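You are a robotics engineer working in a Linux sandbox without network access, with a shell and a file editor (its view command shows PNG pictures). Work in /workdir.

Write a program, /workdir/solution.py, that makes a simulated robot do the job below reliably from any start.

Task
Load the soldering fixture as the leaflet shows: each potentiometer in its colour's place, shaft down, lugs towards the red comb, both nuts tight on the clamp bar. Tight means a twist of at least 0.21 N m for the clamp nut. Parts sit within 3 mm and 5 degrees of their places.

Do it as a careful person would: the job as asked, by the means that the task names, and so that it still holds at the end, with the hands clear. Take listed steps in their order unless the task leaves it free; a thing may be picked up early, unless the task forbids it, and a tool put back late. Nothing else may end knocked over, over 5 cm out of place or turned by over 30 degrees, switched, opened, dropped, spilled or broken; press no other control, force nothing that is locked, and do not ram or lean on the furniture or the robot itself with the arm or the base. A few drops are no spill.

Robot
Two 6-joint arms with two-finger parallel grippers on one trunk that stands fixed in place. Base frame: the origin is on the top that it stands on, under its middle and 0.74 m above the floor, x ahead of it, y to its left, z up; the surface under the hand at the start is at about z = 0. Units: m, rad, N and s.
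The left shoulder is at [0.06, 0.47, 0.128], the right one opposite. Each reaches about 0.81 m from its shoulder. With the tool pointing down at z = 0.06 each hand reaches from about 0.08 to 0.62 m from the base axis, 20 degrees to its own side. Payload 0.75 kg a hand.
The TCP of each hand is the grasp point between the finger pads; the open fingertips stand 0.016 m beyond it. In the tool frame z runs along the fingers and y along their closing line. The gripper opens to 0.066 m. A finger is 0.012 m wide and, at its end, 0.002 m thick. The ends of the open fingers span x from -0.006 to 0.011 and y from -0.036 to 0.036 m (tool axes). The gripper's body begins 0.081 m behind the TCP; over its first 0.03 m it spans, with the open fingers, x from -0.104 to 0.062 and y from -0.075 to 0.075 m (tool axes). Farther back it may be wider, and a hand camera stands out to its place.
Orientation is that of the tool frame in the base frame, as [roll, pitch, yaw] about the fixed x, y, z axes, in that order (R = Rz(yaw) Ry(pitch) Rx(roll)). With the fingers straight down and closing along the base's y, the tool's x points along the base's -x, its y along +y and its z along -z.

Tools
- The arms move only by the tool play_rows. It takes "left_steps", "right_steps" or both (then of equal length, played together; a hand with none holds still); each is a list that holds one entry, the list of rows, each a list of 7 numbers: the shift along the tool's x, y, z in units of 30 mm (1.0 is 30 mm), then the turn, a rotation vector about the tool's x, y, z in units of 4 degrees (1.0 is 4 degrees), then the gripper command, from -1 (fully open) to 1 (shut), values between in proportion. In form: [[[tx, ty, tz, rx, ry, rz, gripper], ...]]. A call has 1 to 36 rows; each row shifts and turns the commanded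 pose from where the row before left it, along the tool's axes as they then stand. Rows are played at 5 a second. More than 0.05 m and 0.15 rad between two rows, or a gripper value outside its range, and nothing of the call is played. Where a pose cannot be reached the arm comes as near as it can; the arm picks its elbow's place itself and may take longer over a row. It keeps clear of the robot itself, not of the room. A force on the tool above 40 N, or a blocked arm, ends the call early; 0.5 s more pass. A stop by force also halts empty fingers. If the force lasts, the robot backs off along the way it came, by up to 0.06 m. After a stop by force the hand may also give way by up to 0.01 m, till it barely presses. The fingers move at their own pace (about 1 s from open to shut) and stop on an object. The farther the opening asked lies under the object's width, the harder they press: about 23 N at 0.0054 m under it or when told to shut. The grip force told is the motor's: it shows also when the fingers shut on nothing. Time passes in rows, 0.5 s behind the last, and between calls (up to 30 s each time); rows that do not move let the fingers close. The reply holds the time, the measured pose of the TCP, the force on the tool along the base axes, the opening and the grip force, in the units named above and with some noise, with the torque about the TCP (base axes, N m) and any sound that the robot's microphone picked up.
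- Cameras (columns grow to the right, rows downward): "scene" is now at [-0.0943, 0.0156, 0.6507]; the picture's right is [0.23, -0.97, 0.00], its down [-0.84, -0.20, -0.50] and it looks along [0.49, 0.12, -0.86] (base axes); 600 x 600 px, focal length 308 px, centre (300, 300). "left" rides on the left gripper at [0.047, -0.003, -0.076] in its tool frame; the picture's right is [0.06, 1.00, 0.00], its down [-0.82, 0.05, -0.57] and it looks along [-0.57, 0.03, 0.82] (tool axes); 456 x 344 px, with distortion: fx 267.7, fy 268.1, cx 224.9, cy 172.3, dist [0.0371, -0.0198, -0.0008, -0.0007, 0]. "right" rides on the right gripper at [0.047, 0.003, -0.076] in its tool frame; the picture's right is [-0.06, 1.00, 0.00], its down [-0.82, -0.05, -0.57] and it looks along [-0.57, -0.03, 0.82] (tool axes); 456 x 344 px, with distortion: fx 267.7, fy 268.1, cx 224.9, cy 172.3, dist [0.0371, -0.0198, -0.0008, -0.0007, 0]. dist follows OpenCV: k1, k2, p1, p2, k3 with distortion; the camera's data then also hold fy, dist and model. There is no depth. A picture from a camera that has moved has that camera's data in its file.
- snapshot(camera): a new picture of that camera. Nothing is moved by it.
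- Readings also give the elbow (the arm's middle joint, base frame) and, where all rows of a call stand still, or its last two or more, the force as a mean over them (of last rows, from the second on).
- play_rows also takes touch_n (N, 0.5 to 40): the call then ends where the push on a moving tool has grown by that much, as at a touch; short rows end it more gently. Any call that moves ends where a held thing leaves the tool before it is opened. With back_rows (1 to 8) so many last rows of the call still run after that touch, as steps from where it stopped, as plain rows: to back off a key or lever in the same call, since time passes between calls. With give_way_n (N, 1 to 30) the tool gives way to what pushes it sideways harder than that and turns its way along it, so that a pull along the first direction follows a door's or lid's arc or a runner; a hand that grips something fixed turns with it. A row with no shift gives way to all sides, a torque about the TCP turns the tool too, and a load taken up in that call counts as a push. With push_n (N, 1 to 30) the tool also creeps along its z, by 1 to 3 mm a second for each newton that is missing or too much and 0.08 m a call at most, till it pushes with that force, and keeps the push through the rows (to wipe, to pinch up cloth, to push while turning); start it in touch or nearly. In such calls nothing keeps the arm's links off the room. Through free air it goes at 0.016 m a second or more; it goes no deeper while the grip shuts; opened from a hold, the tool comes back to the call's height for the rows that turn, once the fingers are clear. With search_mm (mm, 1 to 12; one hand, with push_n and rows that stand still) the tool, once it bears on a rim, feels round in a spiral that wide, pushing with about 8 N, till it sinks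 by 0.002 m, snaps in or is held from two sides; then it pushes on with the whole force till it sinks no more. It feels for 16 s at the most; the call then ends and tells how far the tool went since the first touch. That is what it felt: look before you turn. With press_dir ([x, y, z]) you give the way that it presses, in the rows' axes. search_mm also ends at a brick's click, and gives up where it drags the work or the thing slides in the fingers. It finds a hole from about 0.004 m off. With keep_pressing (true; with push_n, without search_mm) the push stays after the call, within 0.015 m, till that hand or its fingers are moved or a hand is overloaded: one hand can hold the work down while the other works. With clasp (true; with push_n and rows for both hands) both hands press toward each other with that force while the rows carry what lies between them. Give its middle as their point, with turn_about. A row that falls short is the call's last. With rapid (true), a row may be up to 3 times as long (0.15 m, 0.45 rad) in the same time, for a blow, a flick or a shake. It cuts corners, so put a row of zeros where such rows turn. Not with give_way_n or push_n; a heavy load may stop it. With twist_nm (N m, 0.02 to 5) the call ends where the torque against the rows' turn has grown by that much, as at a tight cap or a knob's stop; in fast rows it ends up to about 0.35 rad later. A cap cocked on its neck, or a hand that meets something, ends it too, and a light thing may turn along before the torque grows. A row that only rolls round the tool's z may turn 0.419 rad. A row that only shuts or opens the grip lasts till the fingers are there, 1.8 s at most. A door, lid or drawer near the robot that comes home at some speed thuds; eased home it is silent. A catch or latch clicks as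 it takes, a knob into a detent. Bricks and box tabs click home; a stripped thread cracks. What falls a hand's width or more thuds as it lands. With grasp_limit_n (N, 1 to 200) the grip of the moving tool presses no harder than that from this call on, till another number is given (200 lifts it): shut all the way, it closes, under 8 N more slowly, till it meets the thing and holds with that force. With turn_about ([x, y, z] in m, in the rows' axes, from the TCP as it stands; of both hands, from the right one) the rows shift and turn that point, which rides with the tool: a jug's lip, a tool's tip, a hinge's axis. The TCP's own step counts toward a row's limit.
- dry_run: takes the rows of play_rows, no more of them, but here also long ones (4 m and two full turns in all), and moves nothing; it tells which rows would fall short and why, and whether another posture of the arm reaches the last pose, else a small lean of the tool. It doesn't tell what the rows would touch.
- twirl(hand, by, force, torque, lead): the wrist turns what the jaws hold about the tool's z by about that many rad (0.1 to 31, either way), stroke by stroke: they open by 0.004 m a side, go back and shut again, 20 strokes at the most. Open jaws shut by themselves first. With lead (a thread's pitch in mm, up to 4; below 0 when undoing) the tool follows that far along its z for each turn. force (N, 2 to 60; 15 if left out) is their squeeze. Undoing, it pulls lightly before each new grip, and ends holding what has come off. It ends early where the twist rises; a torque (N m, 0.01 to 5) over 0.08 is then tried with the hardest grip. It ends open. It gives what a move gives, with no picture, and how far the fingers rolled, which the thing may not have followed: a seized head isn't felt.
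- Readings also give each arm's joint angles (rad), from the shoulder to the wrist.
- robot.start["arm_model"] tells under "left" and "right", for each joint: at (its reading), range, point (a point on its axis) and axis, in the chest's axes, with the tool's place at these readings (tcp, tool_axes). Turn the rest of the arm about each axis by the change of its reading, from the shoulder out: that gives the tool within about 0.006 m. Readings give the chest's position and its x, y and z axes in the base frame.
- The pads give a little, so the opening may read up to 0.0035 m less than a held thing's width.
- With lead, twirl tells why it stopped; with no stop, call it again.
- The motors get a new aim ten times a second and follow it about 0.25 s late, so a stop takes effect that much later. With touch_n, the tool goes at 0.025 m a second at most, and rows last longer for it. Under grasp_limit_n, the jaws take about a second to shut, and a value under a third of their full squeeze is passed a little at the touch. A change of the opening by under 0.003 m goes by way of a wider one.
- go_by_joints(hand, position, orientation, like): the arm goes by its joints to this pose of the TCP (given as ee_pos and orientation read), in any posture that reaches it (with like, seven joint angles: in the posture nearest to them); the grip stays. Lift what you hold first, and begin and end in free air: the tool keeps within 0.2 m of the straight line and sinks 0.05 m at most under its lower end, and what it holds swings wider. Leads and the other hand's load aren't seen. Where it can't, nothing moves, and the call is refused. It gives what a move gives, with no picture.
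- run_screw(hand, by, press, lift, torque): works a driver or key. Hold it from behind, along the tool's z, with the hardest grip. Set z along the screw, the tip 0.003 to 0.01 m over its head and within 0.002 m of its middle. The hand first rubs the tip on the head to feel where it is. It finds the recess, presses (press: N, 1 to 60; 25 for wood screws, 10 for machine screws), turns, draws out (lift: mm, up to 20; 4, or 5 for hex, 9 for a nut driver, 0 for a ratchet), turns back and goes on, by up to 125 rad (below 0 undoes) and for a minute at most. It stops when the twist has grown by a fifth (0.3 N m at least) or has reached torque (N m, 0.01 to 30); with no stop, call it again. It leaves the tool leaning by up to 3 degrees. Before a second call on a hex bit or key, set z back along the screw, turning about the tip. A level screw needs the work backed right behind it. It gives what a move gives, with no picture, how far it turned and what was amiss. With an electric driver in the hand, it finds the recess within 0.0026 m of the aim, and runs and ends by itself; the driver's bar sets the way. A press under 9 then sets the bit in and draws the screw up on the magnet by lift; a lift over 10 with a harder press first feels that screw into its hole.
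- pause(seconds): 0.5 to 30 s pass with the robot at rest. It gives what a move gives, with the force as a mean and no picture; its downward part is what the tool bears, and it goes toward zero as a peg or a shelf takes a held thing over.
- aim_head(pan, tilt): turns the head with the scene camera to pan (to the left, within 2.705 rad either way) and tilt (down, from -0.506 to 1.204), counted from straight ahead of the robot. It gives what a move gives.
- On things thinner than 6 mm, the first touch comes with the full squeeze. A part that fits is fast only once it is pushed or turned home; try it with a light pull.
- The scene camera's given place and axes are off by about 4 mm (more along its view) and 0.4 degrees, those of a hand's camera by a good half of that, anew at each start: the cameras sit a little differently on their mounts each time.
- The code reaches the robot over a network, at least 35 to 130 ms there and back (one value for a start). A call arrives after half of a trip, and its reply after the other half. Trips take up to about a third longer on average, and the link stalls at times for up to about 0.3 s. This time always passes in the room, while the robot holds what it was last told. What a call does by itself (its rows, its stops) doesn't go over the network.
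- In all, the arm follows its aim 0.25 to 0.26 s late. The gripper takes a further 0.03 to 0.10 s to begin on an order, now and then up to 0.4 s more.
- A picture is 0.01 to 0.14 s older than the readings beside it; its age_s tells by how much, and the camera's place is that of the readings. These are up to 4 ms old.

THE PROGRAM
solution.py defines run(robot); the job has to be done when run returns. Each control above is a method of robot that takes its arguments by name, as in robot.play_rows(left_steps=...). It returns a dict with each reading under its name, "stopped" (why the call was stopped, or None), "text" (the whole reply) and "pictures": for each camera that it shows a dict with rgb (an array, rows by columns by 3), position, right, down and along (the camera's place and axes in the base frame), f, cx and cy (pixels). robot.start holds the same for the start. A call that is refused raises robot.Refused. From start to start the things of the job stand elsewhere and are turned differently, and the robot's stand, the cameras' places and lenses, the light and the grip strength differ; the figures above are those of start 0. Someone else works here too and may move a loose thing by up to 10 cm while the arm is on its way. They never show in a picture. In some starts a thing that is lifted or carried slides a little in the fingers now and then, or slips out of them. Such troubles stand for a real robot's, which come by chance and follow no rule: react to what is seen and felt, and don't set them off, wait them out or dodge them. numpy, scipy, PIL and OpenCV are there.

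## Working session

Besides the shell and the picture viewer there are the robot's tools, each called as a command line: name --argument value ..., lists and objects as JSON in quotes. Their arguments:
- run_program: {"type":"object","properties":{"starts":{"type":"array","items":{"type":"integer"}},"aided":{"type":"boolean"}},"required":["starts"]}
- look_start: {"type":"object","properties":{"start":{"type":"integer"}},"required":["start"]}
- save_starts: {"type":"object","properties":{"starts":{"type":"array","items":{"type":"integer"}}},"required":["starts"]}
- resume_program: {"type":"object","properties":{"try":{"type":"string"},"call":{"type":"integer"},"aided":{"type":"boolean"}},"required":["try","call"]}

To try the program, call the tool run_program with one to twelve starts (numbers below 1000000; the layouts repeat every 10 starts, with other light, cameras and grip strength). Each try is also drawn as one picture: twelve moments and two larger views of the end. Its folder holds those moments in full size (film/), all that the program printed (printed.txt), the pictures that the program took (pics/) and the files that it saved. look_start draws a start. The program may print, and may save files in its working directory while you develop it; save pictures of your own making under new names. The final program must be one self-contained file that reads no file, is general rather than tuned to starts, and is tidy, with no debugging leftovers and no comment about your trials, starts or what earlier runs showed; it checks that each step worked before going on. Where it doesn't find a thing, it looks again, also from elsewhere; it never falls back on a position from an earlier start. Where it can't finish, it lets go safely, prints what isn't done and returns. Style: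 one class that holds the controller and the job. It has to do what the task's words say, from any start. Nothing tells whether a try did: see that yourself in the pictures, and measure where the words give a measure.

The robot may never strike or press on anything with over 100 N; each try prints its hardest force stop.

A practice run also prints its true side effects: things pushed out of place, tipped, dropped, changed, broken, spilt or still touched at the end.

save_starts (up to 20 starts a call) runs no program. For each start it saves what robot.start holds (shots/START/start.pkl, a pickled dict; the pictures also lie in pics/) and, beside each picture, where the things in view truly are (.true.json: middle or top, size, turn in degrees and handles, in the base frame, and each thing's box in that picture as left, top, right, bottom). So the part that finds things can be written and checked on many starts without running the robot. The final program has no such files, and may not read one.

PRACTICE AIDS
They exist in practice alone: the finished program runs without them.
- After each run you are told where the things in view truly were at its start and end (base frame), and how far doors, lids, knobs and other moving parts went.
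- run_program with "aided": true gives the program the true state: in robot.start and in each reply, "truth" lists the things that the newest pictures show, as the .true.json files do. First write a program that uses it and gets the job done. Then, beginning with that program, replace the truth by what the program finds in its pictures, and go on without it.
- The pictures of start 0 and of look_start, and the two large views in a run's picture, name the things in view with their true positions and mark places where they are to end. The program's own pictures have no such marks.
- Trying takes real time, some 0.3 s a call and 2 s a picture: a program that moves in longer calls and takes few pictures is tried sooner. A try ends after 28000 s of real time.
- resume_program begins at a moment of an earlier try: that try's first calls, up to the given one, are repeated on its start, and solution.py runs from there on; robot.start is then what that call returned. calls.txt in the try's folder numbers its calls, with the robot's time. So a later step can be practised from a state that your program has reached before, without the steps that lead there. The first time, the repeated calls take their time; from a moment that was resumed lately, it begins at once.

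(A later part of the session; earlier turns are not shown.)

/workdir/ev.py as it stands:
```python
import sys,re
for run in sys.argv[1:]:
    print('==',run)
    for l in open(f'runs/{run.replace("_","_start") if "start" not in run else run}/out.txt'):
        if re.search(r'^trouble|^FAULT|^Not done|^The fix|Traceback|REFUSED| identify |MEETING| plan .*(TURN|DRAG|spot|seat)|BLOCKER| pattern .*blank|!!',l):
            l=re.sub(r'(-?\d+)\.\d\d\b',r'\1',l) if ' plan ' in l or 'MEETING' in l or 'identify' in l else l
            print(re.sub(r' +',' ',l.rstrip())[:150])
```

run_program --starts '[90,83,176,126,1062,1074,119,135,1056,1055]'

```text
start 90: the program ran to its end; ended at 1438 s after 878 calls; force stops 0; side effects: none; picture: runs/058_start90/film.png
truly, at the start (base frame, m): nest bar middle [0.205, -0.105, 0.013], turned -4.0 degrees; clamp bar middle [0.225, -0.197, 0.007], turned 13.0 degrees; lead comb middle [0.294, -0.278, 0.014], turned -177.0 degrees; green potentiometer middle [0.141, 0.342, 0.016], turned 21.0 degrees; green potentiometer middle [0.395, 0.313, 0.016], turned 61.0 degrees; blue potentiometer middle [0.352, 0.523, 0.016], turned 94.0 degrees; green potentiometer middle [0.389, 0.175, 0.016], turned 38.0 degrees; blue potentiometer middle [0.44, 0.332, 0.016], turned -13.0 degrees; blue potentiometer middle [0.343, 0.28, 0.016], turned 44.0 degrees; green potentiometer middle [0.247, 0.542, 0.016], turned 86.0 degrees; blue potentiometer middle [0.157, 0.233, 0.016], turned -151.0 degrees; clamp nut middle [0.138, 0.082, 0.008], turned 68.0 degrees; clamp nut middle [0.377, 0.122, 0.008], turned 94.0 degrees; thumb nut middle [0.403, -0.468, 0.008], turned 90.0 degrees; thumb nut middle [0.338, -0.468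, 0.008], turned 90.0 degrees; spacer middle [0.273, -0.468, 0.017], turned 90.0 degrees
truly, at the end (base frame, m): nest bar middle [0.299, 0.129, 0.025], turned -90.0 degrees; clamp bar middle [0.299, 0.129, 0.053], turned 90.0 degrees; lead comb middle [0.233, 0.13, 0.026], turned 90.0 degrees; green potentiometer middle [0.292, 0.207, 0.03], turned -90.0 degrees; green potentiometer middle [0.293, 0.238, 0.03], turned -91.0 degrees; blue potentiometer middle [0.293, 0.02, 0.03], turned -90.0 degrees; green potentiometer middle [0.293, 0.052, 0.03], turned -90.0 degrees; blue potentiometer middle [0.293, 0.082, 0.03], turned -90.0 degrees; blue potentiometer middle [0.293, 0.113, 0.03], turned -90.0 degrees; green potentiometer middle [0.292, 0.145, 0.03], turned -90.0 degrees; blue potentiometer middle [0.292, 0.176, 0.03], turned -90.0 degrees; clamp nut middle [0.298, -0.012, 0.067], turned -79.0 degrees; clamp nut middle [0.298, 0.272, 0.067], turned -135.0 degrees; potentiometer rack middle [0.288, 0.405, 0.012], turned -90.0 degrees; dimmer board middle [0.308, -0.365, 0.029], turned 0.0 degrees; spacer middle [0.273, -0.468, 0.017], turned 90.0 degrees
trouble: the green part has been moved
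trouble: the left fingers did not shut on their part
trouble: the green part has been moved
trouble: the green part has been moved
The fixture is loaded and both nuts are tight.

start 83: the program ran to its end; ended at 1207 s after 722 calls; force stops 0; side effects: none; picture: runs/058_start83/film.png
truly, at the start (base frame, m): nest bar middle [0.194, -0.091, 0.013], turned -179.0 degrees; clamp bar middle [0.132, -0.176, 0.007], turned -3.0 degrees; lead comb middle [0.291, -0.245, 0.014], turned 3.0 degrees; green potentiometer middle [0.552, 0.407, 0.016], turned 24.0 degrees; green potentiometer middle [0.308, 0.35, 0.02], turned 99.0 degrees; blue potentiometer middle [0.129, 0.078, 0.016], turned -98.0 degrees; green potentiometer middle [0.357, 0.516, 0.016], turned 78.0 degrees; blue potentiometer middle [0.381, 0.218, 0.016], turned -108.0 degrees; blue potentiometer middle [0.28, 0.299, 0.02], turned -148.0 degrees; green potentiometer middle [0.342, 0.291, 0.016], turned -17.0 degrees; blue potentiometer middle [0.133, 0.307, 0.016], turned 105.0 degrees; clamp nut middle [0.419, 0.29, 0.008], turned 19.0 degrees; clamp nut middle [0.399, -0.055, 0.008], turned 60.0 degrees; thumb nut middle [0.403, -0.468, 0.008], turned 90.0 degrees; thumb nut middle [0.338, -0.468, 0.008], turned 90.0 degrees; spacer middle [0.273, -0.468, 0.017], turned 90.0 degrees
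truly, at the end (base frame, m): nest bar middle [0.299, 0.13, 0.025], turned -90.0 degrees; clamp bar middle [0.298, 0.131, 0.053], turned -90.0 degrees; lead comb middle [0.233, 0.13, 0.026], turned 90.0 degrees; green potentiometer middle [0.293, 0.053, 0.03], turned -90.0 degrees; blue potentiometer middle [0.292, 0.115, 0.03], turned -90.0 degrees; blue potentiometer middle [0.293, 0.084, 0.03], turned -90.0 degrees; blue potentiometer middle [0.293, 0.022, 0.03], turned -90.0 degrees; clamp nut middle [0.298, 0.272, 0.067], turned 111.0 degrees; clamp nut middle [0.298, -0.012, 0.067], turned -138.0 degrees; dimmer board middle [0.308, -0.365, 0.029], turned 0.0 degrees; potentiometer rack middle [0.288, 0.405, 0.012], turned -90.0 degrees; spacer middle [0.273, -0.468, 0.017], turned 90.0 degrees; thumb nut middle [0.338, -0.468, 0.008], turned 90.0 degrees; thumb nut middle [0.403, -0.468, 0.008], turned 90.0 degrees; spacer middle [0.208, -0.468, 0.017], turned 90.0 degrees; eyelet box middle [0.558, -0.373, 0.028], turned -94.0 degrees
The fixture is loaded and both nuts are tight.

start 176: the program ran to its end; ended at 1113 s after 710 calls; force stops 0; side effects: none; picture: runs/058_start176/film.png
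truly, at the start (base frame, m): nest bar middle [0.308, -0.072, 0.013], turned 7.0 degrees; clamp bar middle [0.323, -0.139, 0.007], turned 2.0 degrees; lead comb middle [0.287, -0.215, 0.014], turned -1.0 degrees; green potentiometer middle [0.451, 0.31, 0.016], turned 15.0 degrees; green potentiometer middle [0.097, 0.157, 0.016], turned 153.0 degrees; blue potentiometer middle [0.167, 0.332, 0.016], turned -28.0 degrees; green potentiometer middle [0.441, 0.019, 0.016], turned 0.0 degrees; blue potentiometer middle [0.504, 0.413, 0.016], turned -91.0 degrees; blue potentiometer middle [0.396, 0.321, 0.016], turned 41.0 degrees; green potentiometer middle [0.447, 0.199, 0.016], turned 35.0 degrees; blue potentiometer middle [0.242, 0.496, 0.016], turned 176.0 degrees; clamp nut middle [0.433, 0.094, 0.008], turned -96.0 degrees; clamp nut middle [0.198, 0.16, 0.008], turned 136.0 degrees; potentiometer rack middle [0.338, 0.405, 0.012], turned -90.0 degrees; fixture leaflet middle [0.598, 0.134, 0.133], turned -87.0 degrees; dimmer board middle [0.358, -0.365, 0.029], turned 0.0 degrees
truly, at the end (base frame, m): nest bar middle [0.349, 0.13, 0.025], turned -90.0 degrees; clamp bar middle [0.349, 0.13, 0.053], turned 90.0 degrees; lead comb middle [0.283, 0.13, 0.026], turned -90.0 degrees; green potentiometer middle [0.343, 0.052, 0.03], turned -90.0 degrees; blue potentiometer middle [0.343, 0.114, 0.03], turned -90.0 degrees; blue potentiometer middle [0.343, 0.083, 0.03], turned -90.0 degrees; blue potentiometer middle [0.343, 0.021, 0.03], turned -90.0 degrees; clamp nut middle [0.348, 0.272, 0.067], turned 75.0 degrees; clamp nut middle [0.348, -0.012, 0.067], turned -42.0 degrees; potentiometer rack middle [0.338, 0.405, 0.012], turned -90.0 degrees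; dimmer board middle [0.358, -0.365, 0.029], turned 0.0 degrees; spacer middle [0.323, -0.468, 0.017], turned 90.0 degrees; spacer middle [0.258, -0.468, 0.017], turned 90.0 degrees; thumb nut middle [0.388, -0.468, 0.008], turned 90.0 degrees; thumb nut middle [0.453, -0.468, 0.008], turned 90.0 degrees; dimmer case middle [0.293, -0.66, 0.032], turned -90.0 degrees
The fixture is loaded and both nuts are tight.

start 126: the program ran to its end; ended at 1248 s after 838 calls; force stops 1, the hardest at 40 N; side effects: none; picture: runs/058_start126/film.png
truly, at the start (base frame, m): nest bar middle [0.307, -0.072, 0.013], turned 7.0 degrees; clamp bar middle [0.323, -0.14, 0.007], turned 2.0 degrees; lead comb middle [0.287, -0.215, 0.014], turned -1.0 degrees; green potentiometer middle [0.451, 0.31, 0.016], turned 14.0 degrees; green potentiometer middle [0.097, 0.157, 0.016], turned 153.0 degrees; blue potentiometer middle [0.167, 0.332, 0.016], turned -28.0 degrees; green potentiometer middle [0.441, 0.018, 0.016], turned 0.0 degrees; blue potentiometer middle [0.505, 0.413, 0.016], turned -91.0 degrees; blue potentiometer middle [0.396, 0.321, 0.016], turned 41.0 degrees; green potentiometer middle [0.447, 0.198, 0.016], turned 35.0 degrees; blue potentiometer middle [0.242, 0.496, 0.016], turned 176.0 degrees; clamp nut middle [0.433, 0.094, 0.008], turned -96.0 degrees; clamp nut middle [0.198, 0.16, 0.008], turned 136.0 degrees; thumb nut middle [0.388, -0.468, 0.008], turned 90.0 degrees; spacer middle [0.323, -0.468, 0.017], turned 90.0 degrees; thumb nut middle [0.453, -0.468, 0.008], turned 90.0 degrees
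truly, at the end (base frame, m): nest bar middle [0.349, 0.129, 0.025], turned -90.0 degrees; clamp bar middle [0.349, 0.129, 0.053], turned -90.0 degrees; lead comb middle [0.283, 0.13, 0.026], turned -90.0 degrees; green potentiometer middle [0.342, 0.052, 0.03], turned -90.0 degrees; blue potentiometer middle [0.342, 0.083, 0.03], turned -91.0 degrees; blue potentiometer middle [0.343, 0.02, 0.03], turned -90.0 degrees; clamp nut middle [0.348, -0.012, 0.067], turned 138.0 degrees; clamp nut middle [0.348, 0.272, 0.067], turned 132.0 degrees; potentiometer rack middle [0.338, 0.405, 0.012], turned -90.0 degrees; spacer middle [0.323, -0.468, 0.017], turned 90.0 degrees; dimmer board middle [0.358, -0.365, 0.029], turned 0.0 degrees; spacer middle [0.258, -0.468, 0.017], turned 90.0 degrees; thumb nut middle [0.388, -0.468, 0.008], turned 90.0 degrees; thumb nut middle [0.453, -0.468, 0.008], turned 90.0 degrees; dimmer case middle [0.293, -0.66, 0.032], turned -90.0 degrees; dimmer panel middle [0.448, -0.66, 0.024], turned -90.0 degrees
trouble: the left arm stopped: stopped in row 4 (left hand): the force on the tool passed its limit at 40 N (t
The fixture is loaded and both nuts are tight.

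start 1062: the program ran to its end; ended at 1557 s after 958 calls; force stops 0; side effects: none; picture: runs/058_start1062/film.png
truly, at the start (base frame, m): nest bar middle [0.404, -0.125, 0.013], turned 0.0 degrees; clamp bar middle [0.349, -0.182, 0.007], turned -5.0 degrees; lead comb middle [0.34, -0.265, 0.014], turned 169.0 degrees; green potentiometer middle [0.335, 0.329, 0.016], turned -86.0 degrees; green potentiometer middle [0.198, 0.544, 0.016], turned -38.0 degrees; blue potentiometer middle [0.44, 0.184, 0.016], turned 149.0 degrees; green potentiometer middle [0.451, 0.461, 0.016], turned 59.0 degrees; blue potentiometer middle [0.162, 0.268, 0.016], turned 48.0 degrees; blue potentiometer middle [0.092, 0.336, 0.016], turned 16.0 degrees; green potentiometer middle [0.19, 0.143, 0.016], turned -56.0 degrees; blue potentiometer middle [0.43, 0.312, 0.016], turned 55.0 degrees; clamp nut middle [0.327, -0.067, 0.008], turned -106.0 degrees; clamp nut middle [0.395, 0.019, 0.008], turned -21.0 degrees; potentiometer rack middle [0.288, 0.405, 0.012], turned -90.0 degrees; fixture leaflet middle [0.578, 0.136, 0.133], turned -88.0 degrees; diode box middle [0.553, 0.528, 0.021], turned -92.0 degrees
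truly, at the end (base frame, m): nest bar middle [0.299, 0.13, 0.025], turned -90.0 degrees; clamp bar middle [0.299, 0.129, 0.053], turned -90.0 degrees; lead comb middle [0.233, 0.13, 0.026], turned 90.0 degrees; green potentiometer middle [0.293, 0.052, 0.03], turned -89.0 degrees; blue potentiometer middle [0.293, 0.021, 0.03], turned -90.0 degrees; blue potentiometer middle [0.293, 0.083, 0.03], turned -90.0 degrees; clamp nut middle [0.298, -0.012, 0.067], turned -108.0 degrees; clamp nut middle [0.298, 0.272, 0.067], turned -111.0 degrees; potentiometer rack middle [0.288, 0.404, 0.012], turned -90.0 degrees; dimmer board middle [0.308, -0.365, 0.029], turned 0.0 degrees; spacer middle [0.273, -0.468, 0.017], turned 90.0 degrees; thumb nut middle [0.338, -0.468, 0.008], turned 90.0 degrees; thumb nut middle [0.403, -0.468, 0.008], turned 90.0 degrees; spacer middle [0.208, -0.468, 0.017], turned 90.0 degrees; eyelet box middle [0.558, -0.373, 0.028], turned -94.0 degrees; diode box middle [0.553, 0.528, 0.021], turned -92.0 degrees
trouble: the right arm stopped: stopped in row 8 (right hand): the held thing left the tool; the commanded pos
trouble: a green part was not where it had been seen
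trouble: the green part has shifted in the fingers
trouble: the fingers met something above the nut part
trouble: the fingers met something above the nut part
The fixture is loaded and both nuts are tight.

start 1074: the program ran to its end; ended at 1134 s after 724 calls; force stops 0; side effects: none; picture: runs/058_start1074/film.png
truly, at the start (base frame, m): nest bar middle [0.339, -0.12, 0.013], turned 2.0 degrees; clamp bar middle [0.272, -0.066, 0.007], turned 2.0 degrees; lead comb middle [0.306, -0.244, 0.014], turned 12.0 degrees; green potentiometer middle [0.344, 0.346, 0.016], turned -176.0 degrees; green potentiometer middle [0.191, 0.301, 0.016], turned 46.0 degrees; blue potentiometer middle [0.255, 0.105, 0.016], turned 8.0 degrees; green potentiometer middle [0.439, 0.493, 0.016], turned 122.0 degrees; blue potentiometer middle [0.323, 0.327, 0.016], turned -72.0 degrees; blue potentiometer middle [0.445, 0.282, 0.016], turned -66.0 degrees; green potentiometer middle [0.432, 0.229, 0.016], turned -100.0 degrees; blue potentiometer middle [0.472, 0.125, 0.016], turned -5.0 degrees; clamp nut middle [0.423, 0.097, 0.008], turned 33.0 degrees; clamp nut middle [0.17, 0.2, 0.008], turned -111.0 degrees; thumb nut middle [0.388, -0.468, 0.008], turned 90.0 degrees; spacer middle [0.323, -0.468, 0.017], turned 90.0 degrees; thumb nut middle [0.453, -0.468, 0.008], turned 90.0 degrees
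truly, at the end (base frame, m): nest bar middle [0.348, 0.129, 0.025], turned -90.0 degrees; clamp bar middle [0.349, 0.129, 0.053], turned -90.0 degrees; lead comb middle [0.283, 0.13, 0.026], turned -90.0 degrees; green potentiometer middle [0.342, 0.145, 0.03], turned -90.0 degrees; green potentiometer middle [0.342, 0.052, 0.03], turned -90.0 degrees; blue potentiometer middle [0.342, 0.021, 0.03], turned -90.0 degrees; blue potentiometer middle [0.342, 0.114, 0.03], turned -91.0 degrees; blue potentiometer middle [0.342, 0.083, 0.03], turned -90.0 degrees; clamp nut middle [0.348, 0.272, 0.067], turned -157.0 degrees; clamp nut middle [0.348, -0.012, 0.067], turned 79.0 degrees; spacer middle [0.323, -0.468, 0.017], turned 90.0 degrees; potentiometer rack middle [0.285, 0.447, 0.012], turned -70.0 degrees; dimmer board middle [0.358, -0.365, 0.029], turned 0.0 degrees; spacer middle [0.258, -0.468, 0.017], turned 90.0 degrees; thumb nut middle [0.388, -0.468, 0.008], turned 90.0 degrees; thumb nut middle [0.453, -0.468, 0.008], turned 90.0 degrees
The fixture is loaded and both nuts are tight.

start 119: the program ran to its end; ended at 1163 s after 727 calls; force stops 0; side effects: none; picture: runs/058_start119/film.png
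truly, at the start (base frame, m): nest bar middle [0.259, -0.085, 0.013], turned -12.0 degrees; clamp bar middle [0.244, -0.18, 0.007], turned -8.0 degrees; lead comb middle [0.285, -0.262, 0.014], turned -2.0 degrees; green potentiometer middle [0.254, 0.522, 0.016], turned 112.0 degrees; green potentiometer middle [0.556, 0.381, 0.016], turned -153.0 degrees; blue potentiometer middle [0.417, 0.258, 0.016], turned -105.0 degrees; green potentiometer middle [0.4, 0.188, 0.016], turned 15.0 degrees; blue potentiometer middle [0.31, 0.472, 0.016], turned -8.0 degrees; blue potentiometer middle [0.164, 0.118, 0.016], turned 121.0 degrees; green potentiometer middle [0.409, 0.496, 0.016], turned 20.0 degrees; blue potentiometer middle [0.461, 0.257, 0.016], turned -18.0 degrees; clamp nut middle [0.455, 0.322, 0.008], turned -88.0 degrees; clamp nut middle [0.472, 0.104, 0.008], turned -176.0 degrees; thumb nut middle [0.388, -0.468, 0.008], turned 90.0 degrees; spacer middle [0.323, -0.468, 0.017], turned 90.0 degrees; thumb nut middle [0.453, -0.468, 0.008], turned 90.0 degrees
truly, at the end (base frame, m): nest bar middle [0.348, 0.129, 0.025], turned -90.0 degrees; clamp bar middle [0.349, 0.129, 0.053], turned -90.0 degrees; lead comb middle [0.283, 0.13, 0.026], turned 90.0 degrees; green potentiometer middle [0.343, 0.052, 0.03], turned -90.0 degrees; blue potentiometer middle [0.342, 0.113, 0.03], turned -90.0 degrees; green potentiometer middle [0.342, 0.238, 0.03], turned -90.0 degrees; blue potentiometer middle [0.342, 0.021, 0.03], turned -90.0 degrees; blue potentiometer middle [0.342, 0.176, 0.03], turned -90.0 degrees; green potentiometer middle [0.342, 0.145, 0.03], turned -90.0 degrees; blue potentiometer middle [0.342, 0.083, 0.03], turned -90.0 degrees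; clamp nut middle [0.348, -0.012, 0.067], turned 48.0 degrees; clamp nut middle [0.348, 0.272, 0.067], turned -79.0 degrees; potentiometer rack middle [0.338, 0.405, 0.012], turned -90.0 degrees; dimmer board middle [0.358, -0.365, 0.029], turned 0.0 degrees; spacer middle [0.323, -0.468, 0.017], turned 90.0 degrees; spacer middle [0.258, -0.468, 0.017], turned 90.0 degrees
trouble: the nest part has been moved
The fixture is loaded and both nuts are tight.

start 135: the program ran to its end; ended at 1202 s after 793 calls; force stops 0; side effects: none; picture: runs/058_start135/film.png
truly, at the start (base frame, m): nest bar middle [0.321, -0.101, 0.013], turned -3.0 degrees; clamp bar middle [0.33, -0.146, 0.007], turned -180.0 degrees; lead comb middle [0.36, -0.234, 0.014], turned 24.0 degrees; green potentiometer middle [0.179, 0.236, 0.016], turned -158.0 degrees; green potentiometer middle [0.341, 0.518, 0.016], turned -62.0 degrees; blue potentiometer middle [0.448, 0.172, 0.016], turned 20.0 degrees; green potentiometer middle [0.349, 0.308, 0.016], turned 143.0 degrees; blue potentiometer middle [0.173, 0.3, 0.016], turned -22.0 degrees; blue potentiometer middle [0.476, 0.366, 0.016], turned 170.0 degrees; green potentiometer middle [0.387, 0.034, 0.016], turned -58.0 degrees; blue potentiometer middle [0.399, 0.113, 0.016], turned -57.0 degrees; clamp nut middle [0.168, 0.129, 0.008], turned -9.0 degrees; clamp nut middle [0.471, 0.062, 0.008], turned -13.0 degrees; potentiometer rack middle [0.338, 0.405, 0.012], turned -90.0 degrees; fixture leaflet middle [0.626, 0.146, 0.133], turned -91.0 degrees; dimmer board middle [0.358, -0.365, 0.029], turned 0.0 degrees
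truly, at the end (base frame, m): nest bar middle [0.348, 0.129, 0.025], turned -90.0 degrees; clamp bar middle [0.348, 0.13, 0.053], turned 90.0 degrees; lead comb middle [0.283, 0.13, 0.026], turned -90.0 degrees; green potentiometer middle [0.342, 0.207, 0.03], turned -90.0 degrees; green potentiometer middle [0.342, 0.052, 0.03], turned -90.0 degrees; blue potentiometer middle [0.343, 0.114, 0.03], turned -90.0 degrees; green potentiometer middle [0.342, 0.145, 0.03], turned -90.0 degrees; blue potentiometer middle [0.342, 0.083, 0.03], turned -90.0 degrees; blue potentiometer middle [0.342, 0.021, 0.03], turned -90.0 degrees; green potentiometer middle [0.343, 0.238, 0.03], turned -90.0 degrees; blue potentiometer middle [0.342, 0.176, 0.03], turned -90.0 degrees; clamp nut middle [0.348, -0.012, 0.067], turned 169.0 degrees; clamp nut middle [0.348, 0.272, 0.067], turned 155.0 degrees; potentiometer rack middle [0.338, 0.405, 0.012], turned -90.0 degrees; dimmer board middle [0.358, -0.365, 0.029], turned 0.0 degrees; spacer middle [0.323, -0.468, 0.017], turned 90.0 degrees
trouble: the right arm stopped: stopped in row 1 (right hand): the held thing left the tool; the commanded pos
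The fixture is loaded and both nuts are tight.

start 1056: the program ran to its end; ended at 1115 s after 720 calls; force stops 0; side effects: none; picture: runs/058_start1056/film.png
truly, at the start (base frame, m): nest bar middle [0.308, -0.072, 0.013], turned 7.0 degrees; clamp bar middle [0.323, -0.139, 0.007], turned 2.0 degrees; lead comb middle [0.287, -0.215, 0.014], turned -1.0 degrees; green potentiometer middle [0.451, 0.31, 0.016], turned 15.0 degrees; green potentiometer middle [0.097, 0.157, 0.016], turned 153.0 degrees; blue potentiometer middle [0.167, 0.332, 0.016], turned -28.0 degrees; green potentiometer middle [0.441, 0.019, 0.016], turned 0.0 degrees; blue potentiometer middle [0.504, 0.413, 0.016], turned -91.0 degrees; blue potentiometer middle [0.396, 0.321, 0.016], turned 41.0 degrees; green potentiometer middle [0.447, 0.199, 0.016], turned 35.0 degrees; blue potentiometer middle [0.242, 0.496, 0.016], turned 176.0 degrees; clamp nut middle [0.433, 0.094, 0.008], turned -96.0 degrees; clamp nut middle [0.198, 0.16, 0.008], turned 136.0 degrees; potentiometer rack middle [0.338, 0.405, 0.012], turned -90.0 degrees; fixture leaflet middle [0.598, 0.134, 0.133], turned -87.0 degrees; dimmer board middle [0.358, -0.365, 0.029], turned 0.0 degrees
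truly, at the end (base frame, m): nest bar middle [0.349, 0.13, 0.025], turned -90.0 degrees; clamp bar middle [0.349, 0.13, 0.053], turned 90.0 degrees; lead comb middle [0.283, 0.13, 0.026], turned -90.0 degrees; green potentiometer middle [0.343, 0.052, 0.03], turned -90.0 degrees; blue potentiometer middle [0.343, 0.084, 0.03], turned -90.0 degrees; blue potentiometer middle [0.343, 0.021, 0.03], turned -90.0 degrees; clamp nut middle [0.348, 0.272, 0.067], turned 82.0 degrees; clamp nut middle [0.348, -0.012, 0.067], turned -40.0 degrees; potentiometer rack middle [0.338, 0.405, 0.012], turned -90.0 degrees; dimmer board middle [0.358, -0.365, 0.029], turned 0.0 degrees; spacer middle [0.323, -0.468, 0.017], turned 90.0 degrees; spacer middle [0.258, -0.468, 0.017], turned 90.0 degrees; thumb nut middle [0.388, -0.468, 0.008], turned 90.0 degrees; thumb nut middle [0.453, -0.468, 0.008], turned 90.0 degrees; dimmer case middle [0.293, -0.66, 0.032], turned -90.0 degrees; dimmer panel middle [0.448, -0.66, 0.024], turned -90.0 degrees
The fixture is loaded and both nuts are tight.

start 1055: the program ran to its end; ended at 1713 s after 1018 calls; force stops 1, the hardest at 40 N; side effects: none; picture: runs/058_start1055/film.png
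truly, at the start (base frame, m): nest bar middle [0.321, -0.101, 0.013], turned -3.0 degrees; clamp bar middle [0.33, -0.146, 0.007], turned -180.0 degrees; lead comb middle [0.36, -0.234, 0.014], turned 24.0 degrees; green potentiometer middle [0.179, 0.236, 0.016], turned -158.0 degrees; green potentiometer middle [0.341, 0.517, 0.016], turned -62.0 degrees; blue potentiometer middle [0.448, 0.172, 0.016], turned 20.0 degrees; green potentiometer middle [0.35, 0.308, 0.016], turned 143.0 degrees; blue potentiometer middle [0.173, 0.3, 0.016], turned -22.0 degrees; blue potentiometer middle [0.476, 0.366, 0.016], turned 170.0 degrees; green potentiometer middle [0.387, 0.034, 0.016], turned -58.0 degrees; blue potentiometer middle [0.399, 0.113, 0.016], turned -57.0 degrees; clamp nut middle [0.168, 0.129, 0.008], turned -9.0 degrees; clamp nut middle [0.471, 0.062, 0.008], turned -13.0 degrees; thumb nut middle [0.388, -0.468, 0.008], turned 90.0 degrees; spacer middle [0.323, -0.468, 0.017], turned 90.0 degrees; thumb nut middle [0.453, -0.468, 0.008], turned 90.0 degrees
truly, at the end (base frame, m): nest bar middle [0.348, 0.129, 0.025], turned -90.0 degrees; clamp bar middle [0.349, 0.13, 0.053], turned -90.0 degrees; lead comb middle [0.283, 0.13, 0.026], turned -90.0 degrees; green potentiometer middle [0.343, 0.052, 0.03], turned -90.0 degrees; blue potentiometer middle [0.343, 0.113, 0.03], turned -90.0 degrees; green potentiometer middle [0.342, 0.145, 0.03], turned -87.0 degrees; blue potentiometer middle [0.342, 0.082, 0.03], turned -90.0 degrees; blue potentiometer middle [0.343, 0.02, 0.03], turned -90.0 degrees; green potentiometer middle [0.343, 0.206, 0.03], turned -90.0 degrees; blue potentiometer middle [0.343, 0.175, 0.03], turned -90.0 degrees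; clamp nut middle [0.348, 0.272, 0.067], turned 172.0 degrees; clamp nut middle [0.348, -0.012, 0.067], turned 138.0 degrees; potentiometer rack middle [0.338, 0.405, 0.012], turned -90.0 degrees; dimmer board middle [0.358, -0.365, 0.029], turned 0.0 degrees; spacer middle [0.323, -0.468, 0.017], turned 90.0 degrees; spacer middle [0.258, -0.468, 0.017], turned 90.0 degrees
trouble: the right arm stopped: stopped in row 9 (right hand): the held thing left the tool; the commanded pos
trouble: the left arm stopped: stopped in row 5 (left hand): the held thing left the tool; the commanded pose
trouble: the left arm stopped: stopped in row 1 (left hand): the held thing left the tool; the commanded pose
trouble: the left arm stopped: stopped in row 5 (left hand): the force on the tool passed its limit at 40 N (t
trouble: the left fingers did not shut on their part
trouble: the right nut is not on its stud
The fixture is loaded and both nuts are tight.
```

```bash
cd /workdir; for s in 90 83 176 126 1062 1074 119 135 1056 1055; do echo "== $s"; grep STROKE runs/058_start$s/out.txt | grep True | awk '{printf "%s  ", $(NF)} END {print ""}'; done; for s in 126 1055; do echo "== $s"; grep -B14 -m1 "passed its limit" runs/058_start$s/out.txt | cut -c1-170; done
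```

```text
== 90
0.47/27.4  0.44/27.1  0.47/28.1  0.42/29.0  
== 83
0.46/27.0  0.49/28.1  0.48/28.4  0.47/27.0  
== 176
0.41/27.9  0.41/27.9  0.38/28.2  0.37/28.5  
== 126
0.52/27.3  0.38/28.6  0.36/27.9  0.39/28.2  
== 1062
0.55/26.9  0.37/26.8  0.53/28.0  0.44/26.9  0.63/26.3  0.43/26.9  
== 1074
0.45/26.8  0.56/28.2  0.43/27.1  0.71/27.3  
== 119
0.44/28.8  0.64/27.0  0.66/27.6  0.62/27.3  
== 135
0.36/27.2  0.30/28.9  0.31/28.6  0.28/28.6  
== 1056
0.44/26.9  0.56/28.6  0.43/26.9  0.68/27.3  
== 1055
0.49/27.0  0.09/28.4  0.47/28.1  0.44/27.7  
== 126
[522 804s]   glide l 1  dq [-0.58  2.41 -0.27  0.85 -1.55 -0.45] miss mm [-0.02 -0.2  -1.2 ] F [1.6, 0.0, 0.3]
[523 805s]   glide l 1  dq [-0.18  1.19  0.25 -6.95 -0.09  1.52] miss mm [-1.14 -0.87 -0.7 ] F [-4.4, 4.4, 0.3]
[524 806s]   glide l 1  dq [-0.09  0.12  1.23  1.26 -1.14 -1.52] miss mm [ 0.03  0.23 -0.42] F [-4.7, 5.0, -0.3]
[524 806s]  settled 0.22 0.03 0.41 -0.16 0.23 -0.06
[525 807s]   grip left 0 0.0288 21.0
[526 809s]   glide l 5  dq [-0.62 -2.7   5.33 -1.78 -2.94 -0.02] miss mm [-0.93 -0.02 -0.12] F [0.1, 1.4, -2.5]
[526 809s]   route left 0.018000000000000002 3 [348.04 276.62 102.37] [-0.6   0.05  1.94  0.01  1.15 -2.2 ] 0.6
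[527 817s]   glide l 31  dq [ 3.03  0.45 -3.2  -6.46  0.36 -1.44] miss mm [ 0.72 -0.62  0.73] F [-2.5, 2.3, -0.3]
[528 817s]   fit 149 ['left'] {'plate': 1.0, 'rack': 0.96, 'clamp': 0.97, 'comb': 0.8, 'nest': 0.67, 'green 2': 0.8, 'nut 9': 0.94} dl 0.79 -0.34 0.44 -0.03 -0.19 0.02 | 
[529 818s]   glide l 4  dq [-0.94  3.65 -7.76  0.81  3.53 -1.18] miss mm [ 1.32 -1.12  0.83] F [0.3, -0.2, 1.7]
[530 818s]   fit 150 ['left'] {'plate': 1.0, 'rack': 0.99, 'clamp': 0.98, 'comb': 0.87, 'nest': 0.71, 'green 2': 0.82, 'nut 9': 0.95} dl -0.06 0.20 0.34 -0.11 -0.12 -0.05
[531 820s]   glide l 1  dq [ 0.33  1.68 -2.94  0.16  1.71 -2.46] miss mm [ 0.56 -0.2   0.21] F [0.6, 0.0, 1.8]
[532 820s]   glide l 1  dq [ 0.06  0.07 -0.52  0.03 -0.86 -2.74] miss mm [ 0.3  -0.17  0.12] F [0.7, -0.1, 1.5]
[532 820s]  settled -0.35 0.18 -0.13 -0.24 -0.04 0.16
   !! play_rows ['t: 821.7', 'stops so far: 1, the hardest at 40 N', 'stopped in row 4 (left hand): the force on the tool passed its limit at 40 N (the readings are from 
== 1055
[606 1089s]   glide l 1  dq [ 0.09  2.46  0.44 -2.02  3.1  -1.33] miss mm [-0.89  0.2  -0.97] F [-1.8, 0.1, 0.1]
[607 1090s]   glide l 1  dq [ 1.96  3.91  0.43 -2.41  1.36  0.29] miss mm [-0.32  0.51 -1.46] F [1.8, -1.0, -1.4]
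[608 1091s]   glide l 1  dq [-0.1   3.92 -0.74  1.52 -1.25 -3.39] miss mm [ 0.43  0.01 -1.16] F [1.8, -2.2, -2.3]
[608 1091s]  settled 0.07 -0.41 -1.11 0.36 0.08 0.15
[609 1093s]   glide l 4 touch dq [-4.2  -3.76 -6.46 -1.38  0.23 -3.76] miss mm [ 0.94 -2.7   3.05] F [0.8, -0.7, 13.3]
[609 1093s]  touched nut 9 -2.84 -1.11 3.04 -0.43 0.38 0.01 z 66.2 push 13.3
[610 1095s]   glide l 5 touch dq [ 1.78 -1.15  2.51 -0.05 -1.64  3.62] miss mm [-0.04  0.76 -0.28] F [0.5, -0.9, -3.1]
[610 1095s]  touched nut 9 0.76 0.03 -0.28 -0.02 0.01 -0.10 z 76.8 push -3.1
[611 1096s]   glide l 1  dq [-4.06 -4.53 -2.63  3.79  0.02 -3.08] miss mm [ 0.41 -1.17  2.28] F [1.0, -0.1, 1.9]
[612 1096s]   fit 219 ['left'] {'plate': 0.93, 'rack': 0.98, 'clamp': 0.99, 'nest': 0.62, 'green 4': 0.75, 'nut 9': 0.9, 'comb': 0.94} dl -0.11 -0.09 -0.01 -0.03 -0.03 0.
[613 1097s]   glide l 1  dq [-2.91  0.11  3.07  6.48 -4.68 -2.01] miss mm [-0.05  0.22 -0.92] F [1.1, -1.2, 1.2]
[614 1098s]   glide l 1  dq [ 5.45  1.1  -0.01 -5.22  0.41  3.2 ] miss mm [ 0.49  0.84 -0.32] F [0.2, 0.4, 1.0]
[615 1099s]   glide l 1  dq [-0.08  0.39  0.62 -0.54 -0.06  3.34] miss mm [-0.24  0.01 -0.3 ] F [-0.7, -0.4, 0.3]
[615 1099s]  settled -0.02 0.19 -1.44 0.60 -0.12 -0.21
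   !! play_rows ['t: 1100.6', 'stops so far: 1, the hardest at 40 N', 'stopped in row 5 (left hand): the force on the tool passed its limit at 40 N (the readings are from
```

```bash
cd /workdir; python ev.py 058_90 | sed -n 1,40p | cut -c1-140; grep -B9 "met something above" runs/058_start1062/out.txt | cut -c1-200; python ev.py 058_1062 | tail -12; python ev.py 058_1055 | tail -16
```

```text
== 058_90
[22 43s] plan nest 197 -98 -0 0 -0 -4 right grasp 2 0 22 0 180 0 spot 122 14 0 0 0 130 4.9
[44 82s] plan nest 121 14 0 0 0 130 left grasp -2 0 22 -180 0 0 seat 0.2
[91 144s] plan comb 285 -270 0 -0 0 2 right grasp 2 0 22 0 180 0 spot 146 -10 0 0 0 130 4.8
[114 183s] plan comb 145 -9 0 0 0 130 left grasp -2 0 22 -180 0 0 seat 0.4
[169 259s] identify green 2 True 377 186 0 0 -0 37
[169 259s] plan green 2 377 186 0 0 -0 37 left grasp 2 0 42 0 180 0 seat 0.8
trouble: the green part has been moved
[181 285s] identify green 1 True 382 323 0 0 -0 60
[181 285s] plan green 1 382 323 0 0 -0 60 left grasp -2 0 42 -180 0 0 seat 0.8
[208 338s] identify green 4 True 131 355 0 -0 0 21
[208 338s] plan green 4 131 355 0 -0 0 21 left grasp -0 -6 37 -116 -116 -20 seat 0.8
[233 379s] identify green 11 True 413 91 7 -117 -18 -117
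[233 379s] plan green 11 413 91 7 -117 -18 -117 left grasp 11 0 27 -0 -90 -0 spot 24 158 8 127 -0 127 2.1
trouble: the left fingers did not shut on their part
[255 422s] identify green 3 True 234 551 0 0 0 85
[255 422s] plan green 3 234 551 0 0 0 85 left grasp -7 0 40 177 -0 31 seat 1.5
[277 465s] plan green 11 413 91 7 -117 -18 -116 left grasp 11 0 27 -0 -90 -0 spot 36 158 8 127 -0 127 2.6
trouble: the green part has been moved
[289 497s] identify green 11 True 414 89 8 -115 -22 -115
[289 497s] plan green 11 414 89 8 -115 -22 -115 left grasp 11 0 27 -0 -90 -0 spot 43 188 8 100 -41 100 1.6
trouble: the green part has been moved
[301 527s] identify green 11 True 415 89 7 -115 -22 -115
[301 527s] plan green 11 415 89 7 -115 -22 -115 left grasp 11 0 27 -0 -90 -0 spot 43 188 8 100 -41 100 2.4
[322 566s] identify green 11 True 42 187 8 102 -39 102
[322 566s] plan green 11 42 187 8 102 -39 102 left grasp 12 0 36 -0 -130 -0 spot 62 170 0 0 0 135 10.1
[342 610s] identify green 11 True 71 171 7 107 -33 107
[342 610s] plan green 11 71 171 7 107 -33 107 left grasp 12 0 36 -0 -130 -0 spot 50 158 0 0 0 -45 7.1
[364 651s] identify green 11 True 66 112 32 -105 -145 -0
[364 651s] plan green 11 66 112 32 -105 -145 -0 left grasp -0 -4 10 -7 7 89 spot 73 158 20 -87 -87 55 2.4
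[388 699s] identify green 11 True 83 156 8 -69 -68 68
[388 699s] plan green 11 83 156 8 -69 -68 68 left grasp -0 -10 37 -104 -104 -37 seat 0.6
[411 743s] identify blue 8 True 152 235 0 -0 0 -151
[411 743s] plan blue 8 152 235 0 -0 0 -151 left grasp 2 0 42 0 180 0 seat 2.2
[434 786s] identify blue 7 True 331 291 0 -0 -0 43
[434 786s] plan blue 7 331 291 0 -0 -0 43 left grasp 2 0 42 0 180 0 seat 1.2
[458 834s] identify blue 5 True 434 345 0 -0 -0 -13
[458 834s] plan blue 5 434 345 0 -0 -0 -13 left grasp 2 0 42 0 180 0 seat 1.0
[486 880s] identify blue 6 True 338 530 0 0 0 93
[486 880s] plan blue 6 338 530 0 0 0 93 left grasp -4 0 41 179 -0 15 seat 0.6
[663 1155s]   glide r 5  dq [-0.64  6.9  -2.49 -1.55  4.   -8.98] miss mm [ 0.42 -0.58 -2.13] F [-0.3, 0.8, -2.2]
[663 1155s] plan nut 10 145.94 -82.08 0.00 0.00 0.00 135.00 left grasp 0.00 -0.00 21.00 -180.00 0.00 0.00 seat 0.9
[663 1155s]   route right 0.018000000000000002 3 [ 330. -420.  280.] [ 0.21 -0.25  1.67 -0.03  1.72  0.17] 0.5
[664 1161s]   glide r 17  dq [ 4.52  3.54  2.51 -1.72  2.53 -4.24] miss mm [-0.53  0.83 -1.72] F [0.2, 0.0, -2.4]
[664 1161s]   route left 0.018000000000000002 3 [145.94 -82.08  49.  ] [-1.41  0.8   0.92 -0.    1.42 -0.69] 0.4
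[665 1168s]   glide l 21  dq [ 11.33  26.41 -62.72  -1.56  31.67  10.36] miss mm [ 7.06 -5.49  3.94] F [0.9, -2.9, 2.1]
[666 1168s]   fit 206 ['left'] {'plate': 0.96, 'nut 10': 0.79} dl -0.03 -0.23 0.26 -0.00 0.06 -0.01
[667 1169s]   glide l 1  dq [ 11.7   12.22 -49.66  -2.71  19.18  13.15] miss mm [ 7.16 -6.12  7.99] F [1.6, -9.4, -0.5]
[668 1171s]   glide l 5  dq [  3.91   0.44 -19.51  -0.62  -8.     6.92] miss mm [ 3.15 -6.24  5.57] F [1.0, -2.9, 1.6]
trouble: the fingers met something above the nut part
--
[672 1180s]   fit 208 ['scene'] {'nut 14': 0.13}
[672 1180s] SURVEY {'plate': [295.0, 124.0, -0.0], 'leaflet': [477.0, 127.0, -3.0], 'rack': [284.0, 400.0, 0.0], 'nut 10': [146.0, -82.0, 0.0]}
[672 1180s] CHECKPOINT advance 12 672
[672 1180s] plan nut 10 145.73 -82.23 0.02 -0.19 0.12 135.11 left grasp 0.00 0.00 21.00 127.28 127.28 -0.00 seat 0.9
[672 1180s]   route left 0.018000000000000002 3 [145.69 -82.17  49.02] [-1.41  0.8   0.92 -0.    1.42 -2.26] 0.4
[673 1188s]   glide l 21  dq [  9.77  19.65 -36.05   0.2   15.47   4.64] miss mm [ 6.08 -3.11 -0.22] F [0.9, -3.0, 1.5]
[674 1188s]   fit 209 ['left'] {'plate': 0.99, 'nest': 0.88, 'nut 10': 0.93, 'comb': 0.95} dl -0.15 -0.72 -0.83 0.22 0.29 0.04
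[675 1190s]   glide l 1  dq [  6.79  11.74 -40.62  -2.38  17.91   9.14] miss mm [ 4.17 -4.76  5.54] F [1.4, -9.0, -0.6]
[676 1192s]   glide l 5  dq [ 2.99 -5.32 -7.8  -2.3  -4.71 -1.79] miss mm [ 1.79 -3.28  5.26] F [0.7, -2.3, 1.7]
trouble: the fingers met something above the nut part
[463 831s] identify blue 8 True 85 335 0 0 0 15
[463 831s] plan blue 8 85 335 0 0 0 15 left grasp -0 -9 38 -110 -110 -29 seat 0.6
[490 877s] plan clamp 346 -188 0 -0 -0 -4 right grasp 2 0 20 0 180 0 spot 134 26 0 0 0 80 1.8
[513 913s] plan clamp 135 26 0 0 0 80 left grasp -2 0 20 -180 0 0 seat 0.6
[582 1002s] plan nut 9 391 13 -0 -0 0 0 left grasp 0 -0 21 -180 0 0 seat 1.1
[642 1113s] plan nut 10 323 -72 0 0 0 0 right grasp -0 0 21 90 155 -0 spot 146 -82 0 0 0 135 4.3
[663 1155s] plan nut 10 145 -82 0 0 0 135 left grasp 0 -0 21 -180 0 0 seat 0.9
trouble: the fingers met something above the nut part
[672 1180s] plan nut 10 145 -82 0 -0 0 135 left grasp 0 0 21 127 127 -0 seat 0.9
trouble: the fingers met something above the nut part
[680 1201s] plan nut 10 146 -81 -0 -0 0 136 left grasp -0 -0 21 -127 127 0 seat 1.0
The fixture is loaded and both nuts are tight.
[543 995s] plan clamp 133 39 0 0 0 -60 left grasp 2 0 20 0 180 0 seat 0.9
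[587 1058s] plan nut 9 467 59 0 0 0 -0 left grasp -0 0 21 0 180 0 seat 0.7
 !! play_rows ['t: 1100.6', 'stops so far: 1, the hardest at 40 N', 'stopped in row 5 (left hand): the force on the tool passed its limit at 40 N (the
trouble: the left arm stopped: stopped in row 5 (left hand): the force on the tool passed its limit at 40 N (the readings are from after the stop); th
[632 1125s] plan nut 10 164 126 0 0 0 -0 left grasp 0 0 21 155 90 -0 seat 0.8
[694 1236s] identify nut 14 True [ 60 165.5 9] axis [0. 0. 1.]
[694 1236s] plan nut 14 60 165 0 -0 0 0 left grasp 0 0 21 127 127 -0 seat 0.5
trouble: the left fingers did not shut on their part
trouble: the right nut is not on its stud
[748 1332s] identify nut 17 True [509 7 5] axis [-0 -0. -1. ]
[748 1332s] plan nut 17 509 7 15 -162 -76 1 left grasp -0 -10 -2 -31 31 85 spot 146 170 14 -69 69 -69 1.5
[773 1388s] identify nut 17 True [156 169 14] axis [1. 0. 0]
[773 1388s] plan nut 17 147 169 14 68 68 70 left grasp 0 9 19 94 94 -49 spot 182 170 0 0 0 90 0.9
[794 1427s] identify nut 17 True [181 168 9] axis [0. 0. 1.]
[794 1427s] plan nut 17 181 168 0 -0 0 0 left grasp -0 -0 21 -90 155 0 seat 0.9
The fixture is loaded and both nuts are tight.
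```

```bash
cd /workdir; grep STROKE runs/058_start135/out.txt | cut -c1-330; grep "TORQUE" src/20_class.py; grep -n "grip left 0 " runs/058_start135/out.txt | tail -2; echo; awk '/\[794 1427s\]/{exit} /\[694 1236s\] plan/{p=1} p' runs/058_start1055/out.txt | grep -v "glide l 1 \|route" | cut -c1-210 | head -40
```

```text
[638 1031s] STROKE False 0.02/28.2 -0.02/27.5 0.04/27.2 0.07/27.2 0.08/26.9 0.09/26.9 0.09/26.9 0.08/26.9 0.08/26.9 0.06/26.9 0.01/26.9 0.01/26.9 0.01/26.9 0.01/26.9 0.00/26.9 0.01/26.9 0.04/26.9 0.04/26.9 0.02/26.9 0.03/26.9 0.02/26.9 0.03/26.9
[668 1059s] STROKE False 0.03/27.2 0.05/27.2 0.03/26.9 0.05/26.9 0.05/26.9 0.03/26.9 0.03/26.9 0.05/26.9 0.02/26.9 0.08/26.9 0.05/26.9 0.03/26.9 0.03/26.9 0.05/26.9 0.02/26.9 0.08/26.9 0.04/26.9 0.00/26.9 0.07/26.9 0.06/26.9 0.13/26.9 0.17/26.9
[680 1072s] STROKE True 0.22/26.9 0.36/27.2
[719 1112s] STROKE False 0.07/28.9 0.00/28.9 0.00/28.9 0.03/28.9 0.04/28.9 0.03/28.9 0.05/28.9 0.02/28.9 0.03/28.9 0.05/28.9 0.02/28.9 0.04/28.9 0.03/28.9 0.08/28.9 0.02/28.9 0.01/28.9 0.00/28.9 -0.01/28.9 0.04/28.9 0.05/28.9 0.05/28.9 -0.01/28.9
[747 1137s] STROKE False 0.08/27.9 0.06/27.9 0.08/27.9 0.05/27.9 0.10/27.9 0.07/27.9 0.10/27.9 0.14/27.9 0.12/27.9 0.14/27.9 0.15/27.5 0.19/27.5 0.19/27.5 0.17/27.5 0.21/27.5 0.20/27.5 0.24/28.2 0.20/27.2 0.36/26.2 0.24/23.8
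[756 1148s] STROKE True -0.02/27.5 0.37/27.2 0.30/28.9
[771 1169s] STROKE True -0.02/28.6 0.30/27.2 0.31/28.6
[783 1187s] STROKE True 0.01/27.5 0.40/27.2 0.28/28.6
    TORQUE = 0.42  # N m at the wrist, with its friction and a reserve, on a tight nut
966:[768 1166s]   grip left 0 0.0292 20.8
976:[780 1185s]   grip left 0 0.0289 21.3

[694 1236s] plan nut 14 60.66 165.50 0.10 -0.01 0.21 0.00 left grasp 0.00 0.00 21.00 127.28 127.28 -0.00 seat 0.5
[695 1239s]   grip left 0.0404 0.04 0.1
[696 1245s]   glide l 24  dq [-2.25  3.16 -0.66  0.5  -2.39 -1.33] miss mm [-0.58 -0.49 -0.79] F [0.3, -3.5, -0.8]
[697 1245s]   fit 241 ['left'] {'nut 14': 0.95} dl 0.10 0.11 0.45 0.04 0.01 0.02
[698 1247s]   glide l 5  dq [-0.13 -4.6  -1.21  1.18  1.88 -2.71] miss mm [ 0.14 -0.58  1.65] F [0.2, 0.0, 1.6]
[701 1250s]  settled 0.29 -0.07 0.70 -0.07 -0.10 -0.10
[702 1252s]   grip left 0 0.0266 27.3
[703 1253s]   glide l 5  dq [-1.82  7.76  1.51  5.54  0.72 -5.79] miss mm [ 0.34  1.35 -2.66] F [0.1, -0.6, -2.6]
[704 1261s]   glide l 31  dq [ 2.03 -5.27 12.58  0.59 -4.59  8.56] miss mm [ 0.39  1.8  -0.83] F [-5.5, 7.6, -2.9]
[705 1261s]   fit 242 ['left'] {'plate': 0.99, 'rack': 0.96, 'clamp': 0.93, 'nest': 0.8, 'green 1': 0.0, 'green 3': 0.0, 'green 4': 0.0, 'blue 6': 0.0, 'blue 7': 0.0, 'blue 8': 0.0, 'comb': 0.92, 'green 11': 0.
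[706 1264s]   glide l 4  dq [ 0.17  2.36 -7.69 -3.75  8.92 -3.12] miss mm [-0.72 -0.06  0.99] F [5.0, -8.1, 0.8]
[707 1264s]   fit 243 ['left'] {'plate': 0.99, 'clamp': 0.95, 'nest': 0.79, 'green 1': 0.0, 'green 3': 0.0, 'blue 6': 0.0, 'blue 7': 0.0, 'blue 8': 0.0, 'comb': 0.93, 'green 11': 0.0, 'nut 14': 0.86} dl 0.42 0.
[712 1268s]  settled -0.03 1.17 1.20 0.38 0.53 0.02
[713 1271s]   glide l 5 touch dq [ 0.41 -7.31 -0.4   0.57 -4.2   1.38] miss mm [ 0.91 -0.88  4.23] F [-1.3, 2.6, 8.9]
[713 1271s]  touched nut 14 -1.06 1.08 4.22 0.57 0.38 -0.06 z 67.4 push 8.9
[715 1275s]   glide l 4 touch dq [ 1.31  4.04  7.18 -0.9  -7.26  9.93] miss mm [ 0.4   0.43 -4.42] F [-3.7, 4.8, 1.2]
[715 1275s]  touched nut 14 -0.67 0.09 -4.40 -0.21 0.10 -0.49 z 67.5 push 1.2
[715 1275s] CATCH True
[716 1276s]   grip left 0.0404 0.0407 0.1
[719 1282s]   glide l 4  dq [ 0.67  0.44 -2.1  -0.86 -2.35  3.99] miss mm [ 0.62 -0.65  0.39] F [0.4, -1.0, 2.1]
[720 1283s]  settled 0.07 -0.43 1.52 0.01 0.05 0.04
[721 1284s]   grip left 0 0.0288 27.1
[723 1288s]   grip left 0.0404 0.04 0.0
[726 1294s]   glide l 5  dq [ 1.1   4.1  -3.63 -5.04 -3.09 -0.39] miss mm [ 0.29 -1.22 -1.19] F [1.2, -2.2, 2.2]
[732 1300s]  settled -0.28 0.33 0.57 -0.44 -0.20 0.15
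[733 1302s]   grip left 0 0.0 20.7
trouble: the left fingers did not shut on their part
[733 1302s] CHECKPOINT recover 733
[735 1305s]   grip left 0.025 0.0248 0.0
[737 1311s]   glide l 20  dq [-3.96  0.84  0.54  1.05  9.16 -5.88] miss mm [-1.9  -0.59 -0.38] F [4.0, -0.3, 1.5]
[738 1311s]   fit 244 ['scene'] {'plate': 0.63, 'rack': 1.0, 'clamp': 0.95, 'nest': 0.43, 'nut 10': 1.0, 'comb': 0.87, 'nut 14': 0.1}
[738 1311s] SURVEY {'plate': [345.0, 128.0, -0.0], 'leaflet': [532.0, 146.0, -6.0], 'rack': [334.0, 403.0, 0.0], 'nut 15': [502.0, 8.0, 0.0]}
[738 1311s] CHECKPOINT advance 12 738
[739 1316s]   glide l 15  dq [ 0.53 -4.12  0.63 -5.79 -6.41  0.36] miss mm [-0.12 -1.49  2.13] F [-4.2, 7.0, -2.3]
[740 1317s]   grip left 0.0404 0.04 0.0
[741 1317s]   fit 245 ['left'] {'plate': 1.0, 'clamp': 0.98, 'nest': 0.57, 'comb': 0.83, 'blue 12': 0.0, 'nut 14': 0.03} dl 0.22 0.27 -0.48 0.16 -0.07 -0.09
trouble: the right nut is not on its stud
[741 1317s] CHECKPOINT recover 741
[743 1323s]   glide l 15  dq [-4.32  0.08  0.3   4.45  6.76 -2.46] miss mm [-1.41 -0.09 -0.1 ] F [4.1, -0.8, 2.2]
[744 1323s]   fit 246 ['scene'] {'plate': 0.63, 'rack': 0.99, 'clamp': 0.9, 'nest': 0.47, 'nut 10': 0.96, 'comb': 0.82}
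```

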